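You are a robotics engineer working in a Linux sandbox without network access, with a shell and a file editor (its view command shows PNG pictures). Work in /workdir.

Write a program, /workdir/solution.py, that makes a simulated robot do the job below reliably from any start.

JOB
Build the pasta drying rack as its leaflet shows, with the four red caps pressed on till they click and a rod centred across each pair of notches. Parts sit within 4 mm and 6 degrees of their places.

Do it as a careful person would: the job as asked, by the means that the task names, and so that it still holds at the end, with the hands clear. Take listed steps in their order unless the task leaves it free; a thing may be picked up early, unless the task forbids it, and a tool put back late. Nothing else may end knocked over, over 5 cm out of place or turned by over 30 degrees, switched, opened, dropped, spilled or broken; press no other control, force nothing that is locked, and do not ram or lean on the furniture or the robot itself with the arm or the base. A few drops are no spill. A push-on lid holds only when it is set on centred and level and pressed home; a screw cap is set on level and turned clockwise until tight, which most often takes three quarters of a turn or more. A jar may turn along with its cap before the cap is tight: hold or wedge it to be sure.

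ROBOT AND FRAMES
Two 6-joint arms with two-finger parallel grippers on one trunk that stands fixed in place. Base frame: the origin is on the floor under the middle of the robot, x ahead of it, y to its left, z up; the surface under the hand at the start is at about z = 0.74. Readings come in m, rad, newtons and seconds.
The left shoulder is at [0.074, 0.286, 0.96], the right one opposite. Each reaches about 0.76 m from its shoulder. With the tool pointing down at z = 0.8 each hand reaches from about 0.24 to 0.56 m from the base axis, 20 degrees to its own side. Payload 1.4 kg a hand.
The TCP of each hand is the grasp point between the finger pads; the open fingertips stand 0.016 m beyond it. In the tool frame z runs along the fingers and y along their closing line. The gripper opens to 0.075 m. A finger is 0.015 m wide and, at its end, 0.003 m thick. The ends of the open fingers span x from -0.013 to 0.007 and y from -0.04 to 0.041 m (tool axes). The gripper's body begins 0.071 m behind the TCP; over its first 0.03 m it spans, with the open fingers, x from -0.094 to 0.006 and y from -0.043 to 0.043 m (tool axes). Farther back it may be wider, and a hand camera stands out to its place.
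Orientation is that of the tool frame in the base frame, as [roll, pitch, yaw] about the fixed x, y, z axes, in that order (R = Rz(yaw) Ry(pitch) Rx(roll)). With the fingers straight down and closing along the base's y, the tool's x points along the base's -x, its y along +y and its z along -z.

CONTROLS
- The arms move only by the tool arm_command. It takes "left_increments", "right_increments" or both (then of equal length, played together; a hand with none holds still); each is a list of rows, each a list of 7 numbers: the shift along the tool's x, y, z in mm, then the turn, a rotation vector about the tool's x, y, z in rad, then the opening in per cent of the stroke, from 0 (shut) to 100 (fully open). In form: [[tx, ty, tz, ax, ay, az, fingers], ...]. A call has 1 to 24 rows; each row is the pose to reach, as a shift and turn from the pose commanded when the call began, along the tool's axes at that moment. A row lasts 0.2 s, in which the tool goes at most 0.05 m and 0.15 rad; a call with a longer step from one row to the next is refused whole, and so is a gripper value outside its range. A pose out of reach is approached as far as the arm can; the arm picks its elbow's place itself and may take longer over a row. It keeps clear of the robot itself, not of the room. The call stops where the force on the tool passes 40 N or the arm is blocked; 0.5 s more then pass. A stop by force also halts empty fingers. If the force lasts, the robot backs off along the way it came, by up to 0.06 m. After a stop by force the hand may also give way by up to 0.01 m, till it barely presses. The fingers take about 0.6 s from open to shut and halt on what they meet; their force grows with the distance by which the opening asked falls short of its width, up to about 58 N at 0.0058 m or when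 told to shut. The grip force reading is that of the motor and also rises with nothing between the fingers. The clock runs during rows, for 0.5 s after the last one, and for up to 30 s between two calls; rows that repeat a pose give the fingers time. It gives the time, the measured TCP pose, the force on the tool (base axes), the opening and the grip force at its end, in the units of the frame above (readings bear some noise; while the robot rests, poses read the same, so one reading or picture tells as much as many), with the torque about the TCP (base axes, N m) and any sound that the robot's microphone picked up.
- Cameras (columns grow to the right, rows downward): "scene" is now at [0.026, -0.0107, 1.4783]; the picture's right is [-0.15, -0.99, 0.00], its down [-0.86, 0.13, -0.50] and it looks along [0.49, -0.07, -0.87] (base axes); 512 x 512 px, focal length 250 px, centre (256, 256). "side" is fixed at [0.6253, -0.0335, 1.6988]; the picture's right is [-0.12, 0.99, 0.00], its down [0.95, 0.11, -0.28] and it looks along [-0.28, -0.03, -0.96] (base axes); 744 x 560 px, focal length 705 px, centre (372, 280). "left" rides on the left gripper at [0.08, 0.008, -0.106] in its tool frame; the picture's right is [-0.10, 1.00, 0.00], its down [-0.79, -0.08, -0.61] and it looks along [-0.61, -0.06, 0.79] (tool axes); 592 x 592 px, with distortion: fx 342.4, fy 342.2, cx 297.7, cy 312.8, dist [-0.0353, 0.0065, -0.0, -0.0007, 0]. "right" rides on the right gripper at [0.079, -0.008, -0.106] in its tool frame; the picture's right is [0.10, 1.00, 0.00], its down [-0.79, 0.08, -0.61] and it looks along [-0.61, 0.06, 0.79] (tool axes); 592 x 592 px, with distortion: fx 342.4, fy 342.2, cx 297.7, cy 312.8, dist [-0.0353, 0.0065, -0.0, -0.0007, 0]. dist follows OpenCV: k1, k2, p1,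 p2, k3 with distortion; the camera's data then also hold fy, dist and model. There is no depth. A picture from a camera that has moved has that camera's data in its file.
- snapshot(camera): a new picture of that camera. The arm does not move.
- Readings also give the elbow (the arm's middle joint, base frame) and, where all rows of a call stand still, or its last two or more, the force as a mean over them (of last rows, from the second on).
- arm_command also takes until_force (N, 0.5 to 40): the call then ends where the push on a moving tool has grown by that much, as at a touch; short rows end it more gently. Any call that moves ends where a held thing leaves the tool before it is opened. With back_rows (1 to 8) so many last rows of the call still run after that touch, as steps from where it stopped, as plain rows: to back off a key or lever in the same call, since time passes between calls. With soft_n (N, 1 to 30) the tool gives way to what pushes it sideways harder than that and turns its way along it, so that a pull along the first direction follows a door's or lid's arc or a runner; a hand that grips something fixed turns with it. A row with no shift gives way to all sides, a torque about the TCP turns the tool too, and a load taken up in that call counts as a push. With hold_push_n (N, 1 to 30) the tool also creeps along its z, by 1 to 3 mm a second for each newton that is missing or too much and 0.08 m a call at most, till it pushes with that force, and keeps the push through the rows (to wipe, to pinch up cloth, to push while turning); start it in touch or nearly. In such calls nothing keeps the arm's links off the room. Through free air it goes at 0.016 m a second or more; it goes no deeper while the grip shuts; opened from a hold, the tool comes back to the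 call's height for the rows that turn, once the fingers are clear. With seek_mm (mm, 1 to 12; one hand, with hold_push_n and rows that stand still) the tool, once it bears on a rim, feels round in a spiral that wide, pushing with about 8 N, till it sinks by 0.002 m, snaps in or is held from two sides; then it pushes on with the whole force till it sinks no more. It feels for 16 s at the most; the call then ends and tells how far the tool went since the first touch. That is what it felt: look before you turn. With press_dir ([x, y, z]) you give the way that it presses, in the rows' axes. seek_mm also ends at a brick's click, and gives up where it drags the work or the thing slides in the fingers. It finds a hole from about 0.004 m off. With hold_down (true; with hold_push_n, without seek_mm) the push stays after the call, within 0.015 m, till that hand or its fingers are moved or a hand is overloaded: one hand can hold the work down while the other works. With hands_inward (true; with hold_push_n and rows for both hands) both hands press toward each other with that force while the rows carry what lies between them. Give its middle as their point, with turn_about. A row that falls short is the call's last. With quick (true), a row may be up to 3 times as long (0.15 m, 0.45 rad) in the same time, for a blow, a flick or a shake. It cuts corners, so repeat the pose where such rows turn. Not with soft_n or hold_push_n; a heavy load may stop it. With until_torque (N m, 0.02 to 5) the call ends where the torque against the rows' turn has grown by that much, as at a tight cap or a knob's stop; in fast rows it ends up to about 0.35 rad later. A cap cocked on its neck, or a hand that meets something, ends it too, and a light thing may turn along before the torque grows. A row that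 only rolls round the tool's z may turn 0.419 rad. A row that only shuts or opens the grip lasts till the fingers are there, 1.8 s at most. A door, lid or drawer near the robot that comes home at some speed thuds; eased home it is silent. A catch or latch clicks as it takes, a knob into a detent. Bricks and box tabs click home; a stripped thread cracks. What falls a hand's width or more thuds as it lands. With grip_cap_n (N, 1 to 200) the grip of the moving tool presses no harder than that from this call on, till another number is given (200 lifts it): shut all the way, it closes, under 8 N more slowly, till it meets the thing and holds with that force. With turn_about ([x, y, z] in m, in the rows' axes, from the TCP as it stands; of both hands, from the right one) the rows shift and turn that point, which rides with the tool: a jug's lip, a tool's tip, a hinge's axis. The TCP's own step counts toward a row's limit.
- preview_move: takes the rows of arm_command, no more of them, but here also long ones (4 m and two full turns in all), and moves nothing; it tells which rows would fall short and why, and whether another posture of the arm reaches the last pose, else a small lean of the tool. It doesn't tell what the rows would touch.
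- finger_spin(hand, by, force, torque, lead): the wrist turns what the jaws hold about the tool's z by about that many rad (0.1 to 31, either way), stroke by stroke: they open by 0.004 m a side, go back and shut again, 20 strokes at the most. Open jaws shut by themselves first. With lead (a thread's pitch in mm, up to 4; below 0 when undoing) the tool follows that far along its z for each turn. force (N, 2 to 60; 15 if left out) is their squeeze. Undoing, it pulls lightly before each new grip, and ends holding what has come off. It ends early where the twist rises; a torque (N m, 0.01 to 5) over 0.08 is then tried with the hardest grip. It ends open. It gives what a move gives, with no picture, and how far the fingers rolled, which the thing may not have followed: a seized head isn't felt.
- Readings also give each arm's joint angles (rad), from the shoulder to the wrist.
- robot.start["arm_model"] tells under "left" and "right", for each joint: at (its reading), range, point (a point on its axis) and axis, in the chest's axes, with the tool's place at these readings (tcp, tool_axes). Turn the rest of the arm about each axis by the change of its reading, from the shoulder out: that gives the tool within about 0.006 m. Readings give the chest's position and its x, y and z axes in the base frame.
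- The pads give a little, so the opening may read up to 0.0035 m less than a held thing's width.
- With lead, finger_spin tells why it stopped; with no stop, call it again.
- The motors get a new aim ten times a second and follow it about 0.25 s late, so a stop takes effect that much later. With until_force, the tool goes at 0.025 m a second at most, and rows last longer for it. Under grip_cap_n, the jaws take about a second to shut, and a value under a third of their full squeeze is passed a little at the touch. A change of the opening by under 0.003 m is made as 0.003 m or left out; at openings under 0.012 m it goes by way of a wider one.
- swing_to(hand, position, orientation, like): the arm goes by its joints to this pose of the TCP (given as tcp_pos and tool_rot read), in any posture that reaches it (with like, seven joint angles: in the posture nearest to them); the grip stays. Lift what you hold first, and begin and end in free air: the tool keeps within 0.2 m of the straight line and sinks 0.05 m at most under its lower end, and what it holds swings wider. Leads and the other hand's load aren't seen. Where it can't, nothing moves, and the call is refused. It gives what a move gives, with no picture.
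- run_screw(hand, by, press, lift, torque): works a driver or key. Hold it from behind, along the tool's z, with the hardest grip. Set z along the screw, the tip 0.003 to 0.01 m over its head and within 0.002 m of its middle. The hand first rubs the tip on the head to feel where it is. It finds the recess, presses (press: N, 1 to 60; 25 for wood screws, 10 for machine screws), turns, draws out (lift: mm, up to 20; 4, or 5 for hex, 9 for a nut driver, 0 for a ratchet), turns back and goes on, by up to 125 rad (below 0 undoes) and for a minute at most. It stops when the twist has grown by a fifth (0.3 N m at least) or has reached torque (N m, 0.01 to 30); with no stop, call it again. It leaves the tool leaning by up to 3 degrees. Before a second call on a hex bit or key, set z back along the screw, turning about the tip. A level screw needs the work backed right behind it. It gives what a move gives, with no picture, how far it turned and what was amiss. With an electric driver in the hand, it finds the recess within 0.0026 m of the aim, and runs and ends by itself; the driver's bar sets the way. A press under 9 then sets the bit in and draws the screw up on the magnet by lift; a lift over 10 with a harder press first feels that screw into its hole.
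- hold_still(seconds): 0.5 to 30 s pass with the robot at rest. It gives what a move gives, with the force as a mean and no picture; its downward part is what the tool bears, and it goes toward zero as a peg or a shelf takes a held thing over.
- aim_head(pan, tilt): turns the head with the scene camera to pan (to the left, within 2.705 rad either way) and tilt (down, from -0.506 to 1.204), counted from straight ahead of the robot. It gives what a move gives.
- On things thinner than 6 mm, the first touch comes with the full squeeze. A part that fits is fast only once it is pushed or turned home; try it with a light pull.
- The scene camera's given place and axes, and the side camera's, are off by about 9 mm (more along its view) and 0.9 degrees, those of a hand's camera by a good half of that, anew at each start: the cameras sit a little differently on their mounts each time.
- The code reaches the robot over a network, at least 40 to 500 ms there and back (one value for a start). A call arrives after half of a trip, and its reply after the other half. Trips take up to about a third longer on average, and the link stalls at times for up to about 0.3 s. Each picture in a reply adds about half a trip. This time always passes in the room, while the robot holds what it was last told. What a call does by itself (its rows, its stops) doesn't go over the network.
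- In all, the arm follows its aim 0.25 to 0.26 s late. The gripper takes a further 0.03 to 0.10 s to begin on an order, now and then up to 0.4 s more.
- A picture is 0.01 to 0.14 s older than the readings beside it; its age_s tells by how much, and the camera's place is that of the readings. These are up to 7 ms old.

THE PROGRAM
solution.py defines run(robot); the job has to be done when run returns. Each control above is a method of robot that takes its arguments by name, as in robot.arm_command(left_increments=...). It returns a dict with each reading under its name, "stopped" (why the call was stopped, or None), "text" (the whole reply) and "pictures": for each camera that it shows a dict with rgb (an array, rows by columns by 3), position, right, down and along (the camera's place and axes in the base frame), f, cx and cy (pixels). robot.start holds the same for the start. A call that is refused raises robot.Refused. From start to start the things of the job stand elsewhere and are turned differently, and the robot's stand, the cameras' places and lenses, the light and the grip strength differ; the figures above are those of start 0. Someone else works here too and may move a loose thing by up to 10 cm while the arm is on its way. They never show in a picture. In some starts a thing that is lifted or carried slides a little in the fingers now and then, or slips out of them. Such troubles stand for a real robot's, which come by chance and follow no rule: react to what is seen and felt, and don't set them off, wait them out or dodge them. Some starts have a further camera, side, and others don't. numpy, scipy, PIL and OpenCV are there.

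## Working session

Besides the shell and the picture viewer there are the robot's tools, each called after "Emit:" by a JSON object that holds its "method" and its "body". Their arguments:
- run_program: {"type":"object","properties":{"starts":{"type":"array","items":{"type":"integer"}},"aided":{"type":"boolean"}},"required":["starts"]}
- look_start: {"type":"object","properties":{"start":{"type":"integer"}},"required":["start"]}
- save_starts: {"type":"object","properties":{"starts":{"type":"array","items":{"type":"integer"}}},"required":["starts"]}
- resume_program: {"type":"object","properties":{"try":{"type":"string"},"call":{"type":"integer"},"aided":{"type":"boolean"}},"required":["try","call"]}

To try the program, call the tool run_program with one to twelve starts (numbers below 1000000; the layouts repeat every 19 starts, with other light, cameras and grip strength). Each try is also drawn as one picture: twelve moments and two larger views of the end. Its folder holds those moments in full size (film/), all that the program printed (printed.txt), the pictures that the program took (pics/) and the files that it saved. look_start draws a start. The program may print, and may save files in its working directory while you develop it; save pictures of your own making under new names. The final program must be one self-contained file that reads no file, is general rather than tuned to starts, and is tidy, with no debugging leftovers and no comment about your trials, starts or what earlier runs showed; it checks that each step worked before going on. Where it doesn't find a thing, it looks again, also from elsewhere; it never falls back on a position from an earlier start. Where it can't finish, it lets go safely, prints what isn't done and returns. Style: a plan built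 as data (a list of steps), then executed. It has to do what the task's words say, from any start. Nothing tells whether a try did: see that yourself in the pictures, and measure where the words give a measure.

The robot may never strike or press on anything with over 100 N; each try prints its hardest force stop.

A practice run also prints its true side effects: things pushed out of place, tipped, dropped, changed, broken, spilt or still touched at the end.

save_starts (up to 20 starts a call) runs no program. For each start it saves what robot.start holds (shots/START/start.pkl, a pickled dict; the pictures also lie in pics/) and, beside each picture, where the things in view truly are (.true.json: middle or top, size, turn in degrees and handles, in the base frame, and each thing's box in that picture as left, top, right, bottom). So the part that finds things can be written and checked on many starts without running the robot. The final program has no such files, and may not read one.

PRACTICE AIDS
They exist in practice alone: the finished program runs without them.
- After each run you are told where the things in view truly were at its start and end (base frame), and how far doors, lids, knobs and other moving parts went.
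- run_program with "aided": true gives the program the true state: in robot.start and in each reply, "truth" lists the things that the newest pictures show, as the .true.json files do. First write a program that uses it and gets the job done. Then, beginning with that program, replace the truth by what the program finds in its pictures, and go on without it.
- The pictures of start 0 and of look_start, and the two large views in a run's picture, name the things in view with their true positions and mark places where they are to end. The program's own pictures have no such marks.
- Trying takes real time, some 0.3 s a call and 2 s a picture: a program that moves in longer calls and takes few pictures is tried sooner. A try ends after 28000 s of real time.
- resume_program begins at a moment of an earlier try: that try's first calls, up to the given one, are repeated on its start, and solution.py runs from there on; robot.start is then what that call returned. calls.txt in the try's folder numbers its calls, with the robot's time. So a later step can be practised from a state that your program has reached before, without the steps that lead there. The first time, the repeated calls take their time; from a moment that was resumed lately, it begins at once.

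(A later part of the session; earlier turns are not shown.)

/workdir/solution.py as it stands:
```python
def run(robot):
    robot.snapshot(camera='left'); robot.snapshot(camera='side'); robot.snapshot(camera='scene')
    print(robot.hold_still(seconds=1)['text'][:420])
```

View /workdir/tmp/m.png

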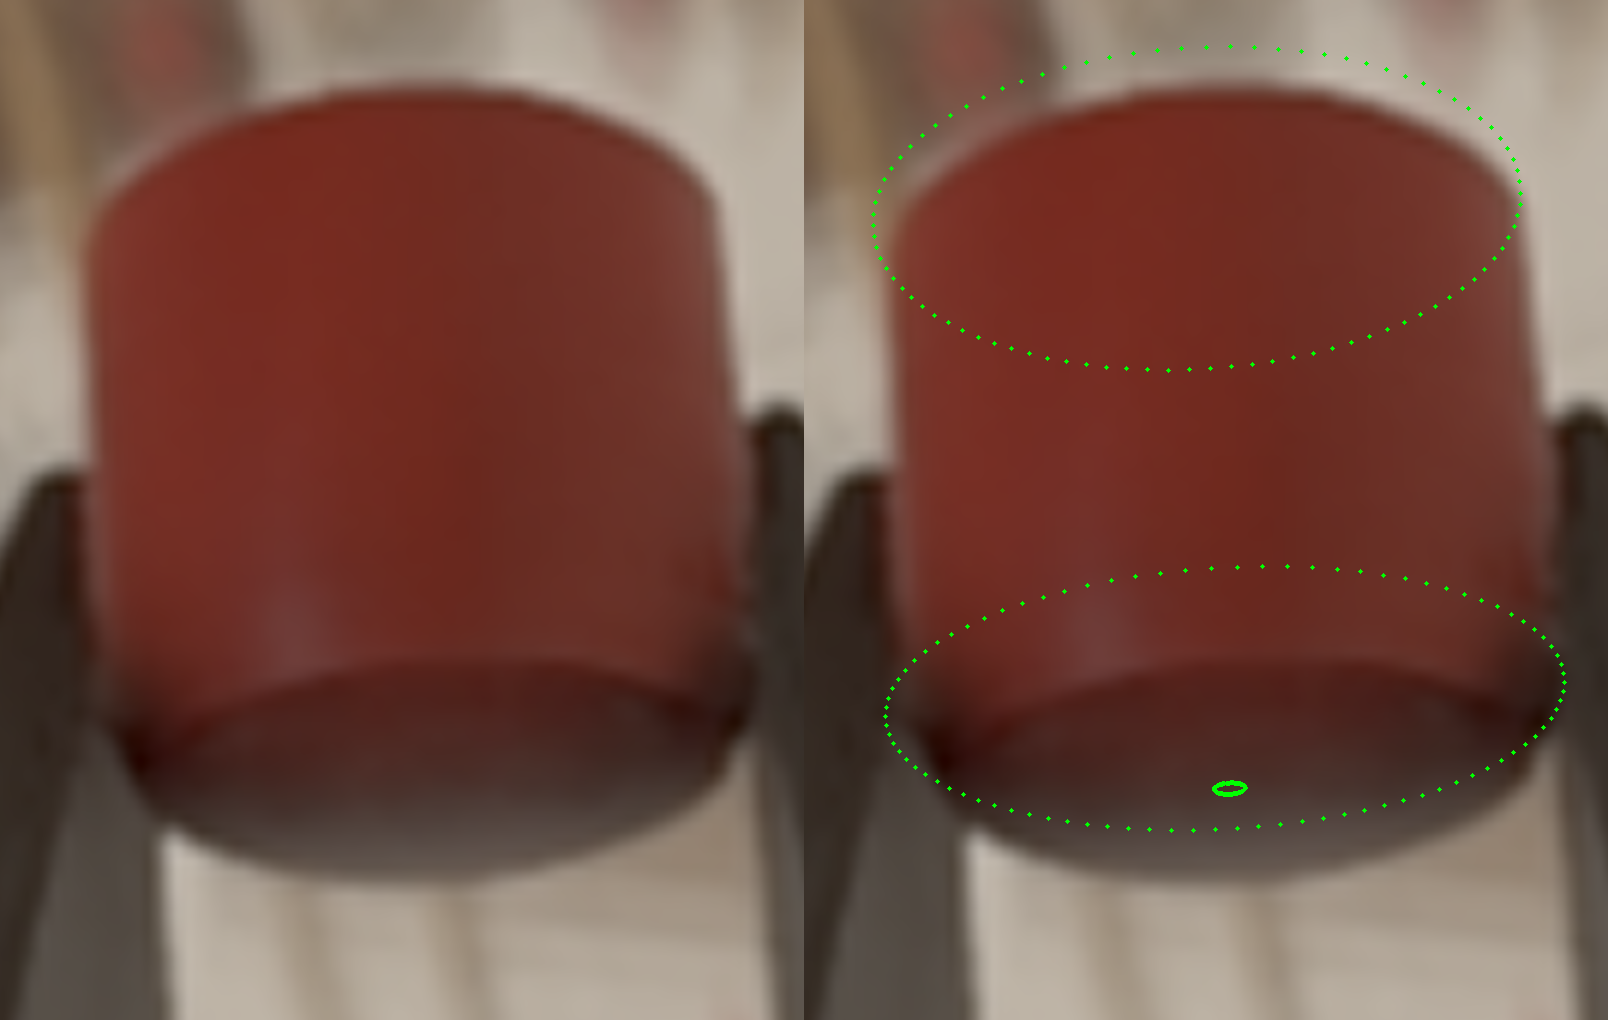

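```bash
cd /workdir && ls && wc -l src/* && cat build.py && cat src/a_geom.py src/b_shapes.py src/c_belief.py
```

```text
build.py
pics
replay.py
runs
shots
solution.py
src
start0
tmp
  157 src/a_geom.py
  162 src/b_shapes.py
  139 src/c_belief.py
  228 src/d_view.py
  235 src/e_world.py
   69 src/exp_common.py
  235 src/f_arm.py
   94 src/g_grasp.py
   74 src/h_search.py
  222 src/i_handle.py
   66 src/x_dev.py
   97 src/y_steps.py
   44 src/z_plan.py
   10 src/zz_dev.py
 1832 total
"""build.py [final] [resume=RUN:STEP] [stop=N] [out=file]"""
import glob, sys, re
def source(final=False):
    files = sorted(f for f in glob.glob('/workdir/src/*.py') if 'exp_common' not in f and not (final and f.endswith('_dev.py')))
    text = '\n'.join(open(f).read() for f in files)
    if final:
        text = ''.join(l for l in text.splitlines(True) if not l.rstrip().endswith('#dev'))
        text = text.replace(' if not RESUME else None', '')
    return text
if __name__ == '__main__':
    a = dict(x.split('=') if '=' in x else (x, 1) for x in sys.argv[1:])
    text = source('final' in a)
    if 'resume' in a:
        run, step = a['resume'].split(':'); path = '/workdir/runs/%s/state%02d.pkl' % (run, int(step))
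        text = text.replace('RESUME = None', 'RESUME = (%r, %d)' % (path, int(step)))
        print([l for l in open('/workdir/runs/%s/notes.txt' % run) if '===== %d ' % int(step) in l])
    if 'stop' in a: text = text.replace('STOP_AT = 99', 'STOP_AT = %s' % a['stop'])
    compile(text, 'solution.py', 'exec'); open(a.get('out', '/workdir/solution.py'), 'w').write(text); print(len(text.splitlines()), 'lines')
"""Builds the pasta drying rack: posts into the base, rails onto the posts, caps onto the pins, rods into the notches.

The hand cameras find the parts. One Kalman filter holds the parts' poses together with the errors of the arms'
readings, so every move is aimed by what was last seen, and every step is checked in a new picture.
"""
import itertools
from collections import namedtuple
from functools import cached_property

import cv2
import numpy as np
from scipy import ndimage
from scipy.sparse.csgraph import dijkstra
from scipy.spatial import ConvexHull

# ---------------------------------------------------------------- poses

UP = np.array([0.0, 0.0, 1.0])


def unit(v):
    return v / np.maximum(np.linalg.norm(v, axis=-1, keepdims=True), 1e-12)


def skew(v):
    return np.array([[0, -v[2], v[1]], [v[2], 0, -v[0]], [-v[1], v[0], 0]])


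def shift(x=0.0, y=0.0, z=0.0):
    pose = np.eye(4)
    pose[:3, 3] = x, y, z
    return pose


def turn(axis, angle):
    """Rotation about the x (0), y (1) or z (2) axis."""
    pose, i, j = np.eye(4), (axis + 1) % 3, (axis + 2) % 3
    pose[i, i] = pose[j, j] = np.cos(angle)
    pose[j, i] = np.sin(angle)
    pose[i, j] = -pose[j, i]
    return pose


def twist(v):
    """The pose with shift v[:3] and rotation vector v[3:]."""
    pose = shift(*v[:3])
    pose[:3, :3] = cv2.Rodrigues(np.array(v[3:], float))[0]
    return pose


def untwist(pose):
    r = pose[:3, :3]
    axis = np.array([r[2, 1] - r[1, 2], r[0, 2] - r[2, 0], r[1, 0] - r[0, 1]]) / 2
    return np.r_[pose[:3, 3], unit(axis) * np.arctan2(np.linalg.norm(axis), (np.trace(r) - 1) / 2)]


def inverse(pose):
    out = np.eye(4)
    out[:3, :3] = pose[:3, :3].T
    out[:3, 3] = -pose[:3, 3] @ pose[:3, :3]
    return out


def carry(pose, points):
    return np.asarray(points) @ pose[:3, :3].T + pose[:3, 3]


def adjoint(pose):
    """Takes a small motion given in a frame's own axes to the same motion about the world's origin."""
    out = np.zeros((6, 6))
    out[:3, :3] = out[3:, 3:] = pose[:3, :3]
    out[:3, 3:] = skew(pose[:3, 3]) @ pose[:3, :3]
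    return out


def from_reading(position, angles):
    return shift(*position) @ turn(2, angles[2]) @ turn(1, angles[1]) @ turn(0, angles[0])


def to_angles(pose):
    return [np.arctan2(pose[2, 1], pose[2, 2]), -np.arcsin(pose[2, 0]), np.arctan2(pose[1, 0], pose[0, 0])]


def heading(v):
    return np.arctan2(v[1], v[0])


def hand_pose(position, yaw, tilt):
    """The tool at a position, facing yaw, its fingers tilted forward from straight down."""
    return shift(*position) @ turn(2, yaw) @ turn(1, np.pi - tilt)


# ---------------------------------------------------------------- arm kinematics

SIDE = {'left': -1, 'right': 1}
JOINT_RANGE = np.array([[-2.58, 3.0], [-1.535, 2.059], [0.035, 3.054], [-1.535, 1.535], [0.035, 3.106],
                        [-2.059, 2.059]])
SHOULDER_OFFSET, UPPER_ARM, FOREARM, FOREARM_OFFSET, WRIST_DROP = 0.02, 0.264, 0.245, 0.06, 0.074
WRIST_TO_TCP = np.array([0.044, 0.0, 0.1663])


def arm_root(hand):
    return shift(0.06, -0.3 * SIDE[hand], 0.96)


def links(hand, q):
    """The frames after each of the six joints, then the tool's."""
    side = SIDE[hand]
    steps = [turn(2, side * q[0]),
             shift(x=SHOULDER_OFFSET) @ turn(1, q[1]),
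             shift(z=UPPER_ARM) @ turn(1, q[2] - np.pi / 2),
             shift(FOREARM, 0, FOREARM_OFFSET) @ turn(1, q[3] - np.pi / 2),
             shift(z=-WRIST_DROP) @ turn(0, side * (np.pi / 2 - q[4])),
             turn(2, -side * q[5]),
             turn(1, np.pi) @ shift(*WRIST_TO_TCP)]
    return list(itertools.accumulate(steps, np.matmul, initial=arm_root(hand)))[1:]


def joint_motions(hand, frames):
    """One column a joint: the motion about the world's origin that a turn of it gives."""
    side = SIDE[hand]
    axes = np.array([sign * frame[:3, k] for frame, k, sign in
                     zip(frames, (2, 1, 1, 1, 0, 2), (side, 1, 1, 1, -side, -side))])
    return np.vstack([np.cross([frame[:3, 3] for frame in frames[:6]], axes).T, axes.T])


def point_motions(hand, q, point):
    """How a point that rides with the tool moves with each joint."""
    motions = joint_motions(hand, links(hand, q))
    return motions[:3] - skew(point) @ motions[3:]


def joints_for(hand, pose):
    """The joint angles for a tool pose, elbow up, or None beyond reach."""
    side = SIDE[hand]
    wrist = carry(pose, -WRIST_TO_TCP) - arm_root(hand)[:3, 3]
    azimuth = heading(wrist)
    m = turn(2, -azimuth) @ pose @ turn(1, np.pi)
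    pitch, lean, roll = np.arctan2(m[0, 2], m[2, 2]), -np.arcsin(np.clip(m[1, 2], -1, 1)), np.arctan2(m[1, 0], m[1, 1])
    out = np.hypot(*wrist[:2]) - SHOULDER_OFFSET + WRIST_DROP * np.sin(pitch)
    up = wrist[2] + WRIST_DROP * np.cos(pitch)
    lower = np.hypot(FOREARM, FOREARM_OFFSET)
    cosine = (out ** 2 + up ** 2 - UPPER_ARM ** 2 - lower ** 2) / (2 * UPPER_ARM * lower)
    if abs(cosine) >= 1:
        return None
    bend = np.arccos(cosine)
    q1 = np.arctan2(out, up) - np.arctan2(lower * np.sin(bend), UPPER_ARM + lower * cosine)
    q2 = bend + np.arctan2(FOREARM_OFFSET, FOREARM)
    return np.array([side * azimuth, q1, q2, pitch - q1 - q2 + np.pi, np.pi / 2 - side * lean, -side * roll])


def joint_room(q):
    """How far the joints are from their limits and the elbow from being stretched out."""
    if q is None:
        return -1.0
    return min((q - JOINT_RANGE[:, 0]).min(), (JOINT_RANGE[:, 1] - q).min(), (q[2] - 0.5) / 2)


# ---------------------------------------------------------------- shapes

TAN, BROWN, RED, BRIGHT, OTHER = range(5)


class Solid:
    """A convex piece: corners for its outline, face planes for rays and gaps, and points on its skin."""

    def __init__(self, corners, every=1, spacing=0.007):
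        self.corners = np.array(corners, float)
        hull = ConvexHull(self.corners[::every])
        self.planes = np.unique(hull.equations.round(6), axis=0)
        skin = []
        for a, b, c in hull.points[hull.simplices]:
            n = int(max(np.linalg.norm(b - a), np.linalg.norm(c - a), np.linalg.norm(c - b)) / spacing) + 1
            u, v = np.nonzero(np.add.outer(np.arange(n + 1), np.arange(n + 1)) <= n)
            skin.append(a + np.outer(u / n, b - a) + np.outer(v / n, c - a))
        skin = np.vstack(skin)
        skin = skin[np.argsort(-np.linalg.norm(skin - skin.mean(0), axis=1))]
        self.skin = skin[np.unique(np.floor(skin / spacing), axis=0, return_index=True)[1]]


class Shape:
    """A thing of one colour, made of convex pieces, with round holes (x, y, z, radius) in its top."""

    def __init__(self, colour, solids, holes=()):
        self.colour, self.solids, self.holes = colour, solids, holes
        self.planes = np.vstack([solid.planes for solid in solids])
        self.starts = np.cumsum([0] + [len(solid.planes) for solid in solids[:-1]])
        self.skin = np.vstack([solid.skin for solid in solids])


def box(xs, ys, zs, spacing=0.007):
    return Solid(list(itertools.product(xs, ys, zs)), spacing=spacing)


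def circle(radius, z=0.0, n=48):
    angles = np.arange(n) * 2 * np.pi / n
    return np.c_[radius * np.cos(angles), radius * np.sin(angles), np.full(n, z)]


def lathe(*profile, centre=(0, 0, 0), spacing=0.007):
    """A turned piece with (radius, z) along its profile."""
    return Solid(np.vstack([circle(radius, z) for radius, z in profile]) + centre, 4, spacing)


def tube(radius, low, high):
    return lathe(*[(radius, z) for z in np.linspace(low, high, 5)])


# The base's origin is the middle of its top, a post's its lower shoulder, a rail's and a cap's the middle of the
# underside, a rod's its middle. Posts, caps and rods have their axis along z, rails and the base their length along y.
TABLE_Z = 0.74
BASE_HEIGHT, HOLE_X, HOLE_Y = 0.028, 0.052, 0.110
TENON, POST_BODY, PIN = 0.021, 0.150, 0.034
POST_RADIUS, PIN_RADIUS = 0.009, 0.004
RAIL_HEIGHT, NOTCH_FLOOR, NOTCH_PITCH, NOTCH_WIDTH, CHAMFER = 0.022, 0.011, 0.033, 0.0134, 0.0015
NOTCHES = NOTCH_PITCH * (np.arange(6) - 2.5)
CAP_RADIUS, CAP_HEIGHT = 0.011, 0.0206
ROD_RADIUS, ROD_LENGTH = 0.006, 0.19
CORNERS = [(x * HOLE_X, y * HOLE_Y) for x, y in ((1, 1), (1, -1), (-1, 1), (-1, -1))]


def tooth(low, high):
    """The stretch of a rail between two notches, or between a notch and the rail's end."""
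    tops = [y if abs(y) > HOLE_Y else y + inward * CHAMFER for y, inward in ((low, 1), (high, -1))]
    section = [(y, z) for y in (low, high) for z in (0.0, RAIL_HEIGHT - CHAMFER)] + [(y, RAIL_HEIGHT) for y in tops]
    return Solid([(x, y, z) for x in (-0.01, 0.01) for y, z in section])


def rail_solids():
    walls = np.r_[-0.122, np.add.outer(NOTCHES, [-NOTCH_WIDTH / 2, NOTCH_WIDTH / 2]).ravel(), 0.122]
    return [box((-0.01, 0.01), (-0.122, 0.122), (0, NOTCH_FLOOR))] + [tooth(*ends) for ends in walls.reshape(-1, 2)]


BASE = Shape(BROWN, [box((-0.07, 0.07), (-0.128, 0.128), (-BASE_HEIGHT, 0), 0.03)],
             [(x, y, 0.0, 0.006) for x, y in CORNERS])
POST = Shape(TAN, [tube(POST_RADIUS, 0, POST_BODY),
                   lathe((0.0045, -TENON), (0.0059, -TENON + 0.002), (0.0059, 0)),
                   lathe((PIN_RADIUS, POST_BODY), (PIN_RADIUS, POST_BODY + PIN - 0.003), (0.002, POST_BODY + PIN))])
RAIL = Shape(BROWN, rail_solids(), [(0.0, y, RAIL_HEIGHT, 0.0044) for y in (-HOLE_Y, HOLE_Y)])
CAP = Shape(RED, [lathe((CAP_RADIUS, 0), (CAP_RADIUS, CAP_HEIGHT - 0.002), (0.0093, CAP_HEIGHT))])
ROD = Shape(TAN, [tube(ROD_RADIUS, -ROD_LENGTH / 2, ROD_LENGTH / 2)])

# A finger in the tool's axes, its inner face at y = 0: (z, x of its far edge, thickness) from the tip back.
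FINGER_SECTIONS = [(0.016, -0.005, 0.003), (-0.0105, -0.026, 0.0075), (-0.03, -0.05, 0.0155), (-0.042, -0.094, 0.021),
                   (-0.068, -0.094, 0.026)]
FINGER_TIPS = np.array([[0.0065, -0.039, 0.016], [0.0065, 0.039, 0.016]])
STROKE = 0.075


def finger(side):
    pieces = zip(FINGER_SECTIONS, FINGER_SECTIONS[1:])
    return Shape(OTHER, [Solid([(x, side * y, z) for z, far, thick in ends for x in (far, 0.007) for y in (0, thick)],
                               spacing=0.005 if ends[0][0] > 0 else 0.01) for ends in pieces])


FINGERS = {side: finger(side) for side in (-1, 1)}
PALM = Shape(OTHER, [box((-0.1, 0.007), (-0.043, 0.043), (-0.095, -0.062), 0.012),
                     lathe((0.031, -0.2), (0.031, -0.095), centre=(-0.044, 0, 0), spacing=0.02)])
CAMERA = Shape(OTHER, [Solid(carry(shift(0.087, 0, -0.115) @ turn(1, -0.66),
                                   list(itertools.product((-0.013, 0.013), (-0.022, 0.022), (-0.013, 0.013))))),
                       box((-0.02, 0.07), (-0.012, 0.012), (-0.122, -0.106), 0.012)])
WRIST = Shape(OTHER, [box((-0.035, 0.09), (-0.035, 0.035), (-0.108, 0.035), 0.025)])
LOWER_ARM = Shape(OTHER, [box((-0.03, FOREARM), (-0.035, 0.035), (0.0, 0.095), 0.03)])
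UPPER_LINK = Shape(OTHER, [box((-0.04, 0.04), (-0.04, 0.04), (0, UPPER_ARM), 1.0)])
SIGHT_LINE = np.linspace([0.07, 0, -0.09], [0.04, 0, -0.04], 8)
TABLE = Shape(OTHER, [box((0, 1.2), (-1, 1), (0.6, TABLE_Z), 1.0)])
TRUNK = Shape(OTHER, [box((-0.08, 0.178), (-0.46, 0.46), (0.79, 0.86), 1.0)])
NECK = Shape(OTHER, [lathe((0.05, 0.86), (0.05, 1.5), spacing=1.0)])
PEDESTAL = Shape(OTHER, [lathe((0.06, -0.1), (0.06, 0.04), spacing=1.0)])
# The room that the leaflet takes where it leans behind the base, and the two bars of the rods' cradle.
LEAFLET = Shape(OTHER, [Solid([(x, y, z) for y in (-0.2, 0.3) for x, z in ((0.19, 0), (0.36, 0.3), (0.36, 0))], 1, 1.0)])
CRADLE = Shape(OTHER, [box((x - 0.006, x + 0.006), (-0.08, 0.08), (0, 0.017), 1.0) for x in (-0.06, 0.06)])


def arm_pieces(hand, q, opening, tool=None):
    """The shapes of a hand and its lower arm, each with its pose."""
    frames = links(hand, q)
    tool = frames[-1] if tool is None else tool
    return [(FINGERS[side], tool @ shift(y=side * opening / 2)) for side in FINGERS] + [
        (PALM, tool), (CAMERA, tool), (WRIST, frames[3]), (LOWER_ARM, frames[2])]


class Scene:
    """Shapes at their poses, to cast rays at and to measure gaps to."""

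    def __init__(self, pieces):
        self.pieces = pieces
        self.colours = np.array([shape.colour for shape, _ in pieces] + [OTHER])

    @cached_property
    def boxes(self):
        skins = [carry(pose, shape.skin) for shape, pose in self.pieces]
        return np.array([skin.min(0) for skin in skins]), np.array([skin.max(0) for skin in skins])

    def hit(self, rays):
        """For each ray from the origin the number of the piece that it meets first (-1 for none), and how far off."""
        first, distance = np.full(len(rays), -1), np.full(len(rays), np.inf)
        for number, (shape, pose) in enumerate(self.pieces):
            planes = (shape.planes @ inverse(pose)).astype(np.float32)
            slope = planes[:, :3] @ rays.T.astype(np.float32) + 1e-12
            reach = -planes[:, 3:] / slope
            enter = np.maximum.reduceat(np.where(slope < 0, reach, -np.inf), shape.starts)
            leave = np.minimum.reduceat(np.where(slope > 0, reach, np.inf), shape.starts)
            enter = np.where((enter < leave) & (enter > 0), enter, np.inf).min(0)
            first, distance = np.where(enter < distance, number, first), np.minimum(enter, distance)
        return first, distance

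    def gap(self, points, enough=0.03):
        """The least distance of the points from the pieces, if it is less than enough."""
        lows, highs = self.boxes
        for k in np.nonzero((lows < points.max(0) + enough).all(1) & (highs > points.min(0) - enough).all(1))[0]:
            reach = max(enough, 0.0)
            near = points[((points > lows[k] - reach) & (points < highs[k] + reach)).all(1)]
            if len(near):
                shape, pose = self.pieces[k]
                planes = shape.planes @ inverse(pose)
                enough = min(enough, np.maximum.reduceat(planes[:, :3] @ near.T + planes[:, 3:], shape.starts).min())
        return enough


# ---------------------------------------------------------------- the estimate

def covariance(sigma):
    """From standard deviations, or from a matrix whose columns are the independent errors."""
    return np.diag(np.square(sigma)) if np.ndim(sigma) == 1 else sigma @ sigma.T


class Belief:
    """A Kalman filter over blocks of unknowns."""

    def __init__(self):
        self.mean, self.cov = np.zeros(0), np.zeros((0, 0))

    def block(self, sigma):
        """Adds unknowns of mean zero and gives their indices."""
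        index = len(self.mean) + np.arange(len(sigma))
        self.mean, self.cov = np.pad(self.mean, (0, len(sigma))), np.pad(self.cov, (0, len(sigma)))
        self.cov[index, index] = np.square(sigma)
        return index

    def remake(self, index, source, sigma):
        """Lets a block's error be a linear function of the present errors (rows of source), plus new noise."""
        cross = source @ self.cov
        self.cov[index, :], self.cov[:, index] = cross, cross.T
        self.cov[np.ix_(index, index)] = cross @ source.T + covariance(sigma)

    def fade(self, index, keep, sigma):
        """Keeps a share of what is known of a block, and adds new noise."""
        self.mean[index] *= keep
        self.remake(index, np.eye(len(self.mean))[index] * np.reshape(keep, (-1, 1)), sigma)

    def observe(self, misfit, rounds=3):
        """Takes in measurements: misfit() gives their errors in standard deviations, and the errors' derivatives."""
        prior = self.mean.copy()
        for _ in range(rounds):
            error, slope = misfit()
            cross = self.cov @ slope.T
            gain = np.linalg.solve(slope @ cross + np.eye(len(error)), cross.T).T
            self.mean = prior + gain @ (slope @ (self.mean - prior) - error)
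        self.cov -= gain @ cross.T
        self.cov = (self.cov + self.cov.T) / 2

    def tie(self, first, point, second, target, sigma):
        """States that a point of one frame lies at a point of another, within sigma along the other's axes."""
        def misfit():
            (a, slope_a), (b, slope_b) = first.linearised(), second.linearised()
            at = carry(a, point)
            slope = b[:3, :3].T @ np.c_[np.eye(3), -skew(at)] @ (slope_a - slope_b)
            return (carry(inverse(b), at) - target) / sigma, slope / np.reshape(sigma, (3, 1))
        self.observe(misfit, 2)


class Frame:
    """A pose, known more or less well, relative to a parent frame or to the world."""

    def __init__(self, belief, parent, local, sigma):
        self.belief, self.index = belief, belief.block(np.zeros(6))
        self.put(parent, local, sigma)

    def put(self, parent, local, sigma):
        """Starts afresh from this guess."""
        self.parent, self.anchor = parent, local
        self.belief.fade(self.index, 0.0, sigma)

    def loosen(self, sigma):
        self.belief.fade(self.index, 1.0, sigma)

    def hand_over(self, parent, sigma):
        """Stays where it is, but goes with another parent from now on."""
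        pose, slope = self.linearised()
        above, slope_above = parent.linearised() if parent else (np.eye(4), 0.0)
        self.parent, self.anchor = parent, inverse(above) @ pose
        self.belief.mean[self.index] = 0
        self.belief.remake(self.index, adjoint(inverse(pose)) @ (slope - slope_above), sigma)

    @property
    def local(self):
        return self.anchor @ twist(self.belief.mean[self.index])

    @property
    def pose(self):
        return self.parent.pose @ self.local if self.parent else self.local

    def linearised(self):
        """The pose, and how it moves about the world's origin with each unknown."""
        above, slope = self.parent.linearised() if self.parent else (np.eye(4), np.zeros((6, len(self.belief.mean))))
        pose = above @ self.local
        slope[:, self.index] += adjoint(pose)
        return pose, slope


JOINT_PLAY = np.array([0.0025, 0.0015, 0.0015, 0.0015, 0.0015, 0.0015])
MID_POSTURE = np.array([0.5, 0.4, 1.4, 1.0, 1.57, 0.3])


class Stance:
    """Where a tool truly is at given joint readings. The joints have offsets, scale errors and play."""

    def __init__(self, belief, hand, q, errors=None):
        self.belief, self.hand, self.q = belief, hand, q
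        self.errors = errors or (Frame(belief, None, arm_root(hand), [0.004, 0.004, 0.004, 0.015, 0.025, 0.002]),
                                 belief.block(np.full(6, 0.04)), belief.block(np.full(6, 0.015)))
        self.play = belief.block(JOINT_PLAY)

    def move_to(self, q):
        keep = np.exp(-np.abs(q - self.q) / 0.02 - np.abs(q - self.q).max() / 0.3)
        self.belief.fade(self.play, keep, JOINT_PLAY * np.sqrt(1 - keep ** 2))
        self.q = q

    def true_joints(self, q):
        _, offset, scale = self.errors
        mean = self.belief.mean
        return q + mean[offset] + mean[scale] * (q - MID_POSTURE) + mean[self.play]

    def pose_at(self, q):
        return self.errors[0].pose @ inverse(arm_root(self.hand)) @ links(self.hand, self.true_joints(q))[-1]

    def readings_for(self, pose):
        """The joint readings at which the tool truly has this pose, or None beyond reach."""
        true = joints_for(self.hand, arm_root(self.hand) @ inverse(self.errors[0].pose) @ pose)
        if true is None:
            return None
        return MID_POSTURE + (true - self.true_joints(MID_POSTURE)) / (1 + self.belief.mean[self.errors[2]])

    @property
    def pose(self):
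        return self.pose_at(self.q)

    def linearised(self):
        root, offset, scale = self.errors
        pose, slope = root.linearised()
        lean = pose @ inverse(arm_root(self.hand))
        frames = links(self.hand, self.true_joints(self.q))
        motions = adjoint(lean) @ joint_motions(self.hand, frames)
        slope[:, offset] = slope[:, self.play] = motions
        slope[:, scale] = motions * (self.q - MID_POSTURE)
        return lean @ frames[-1], slope
```

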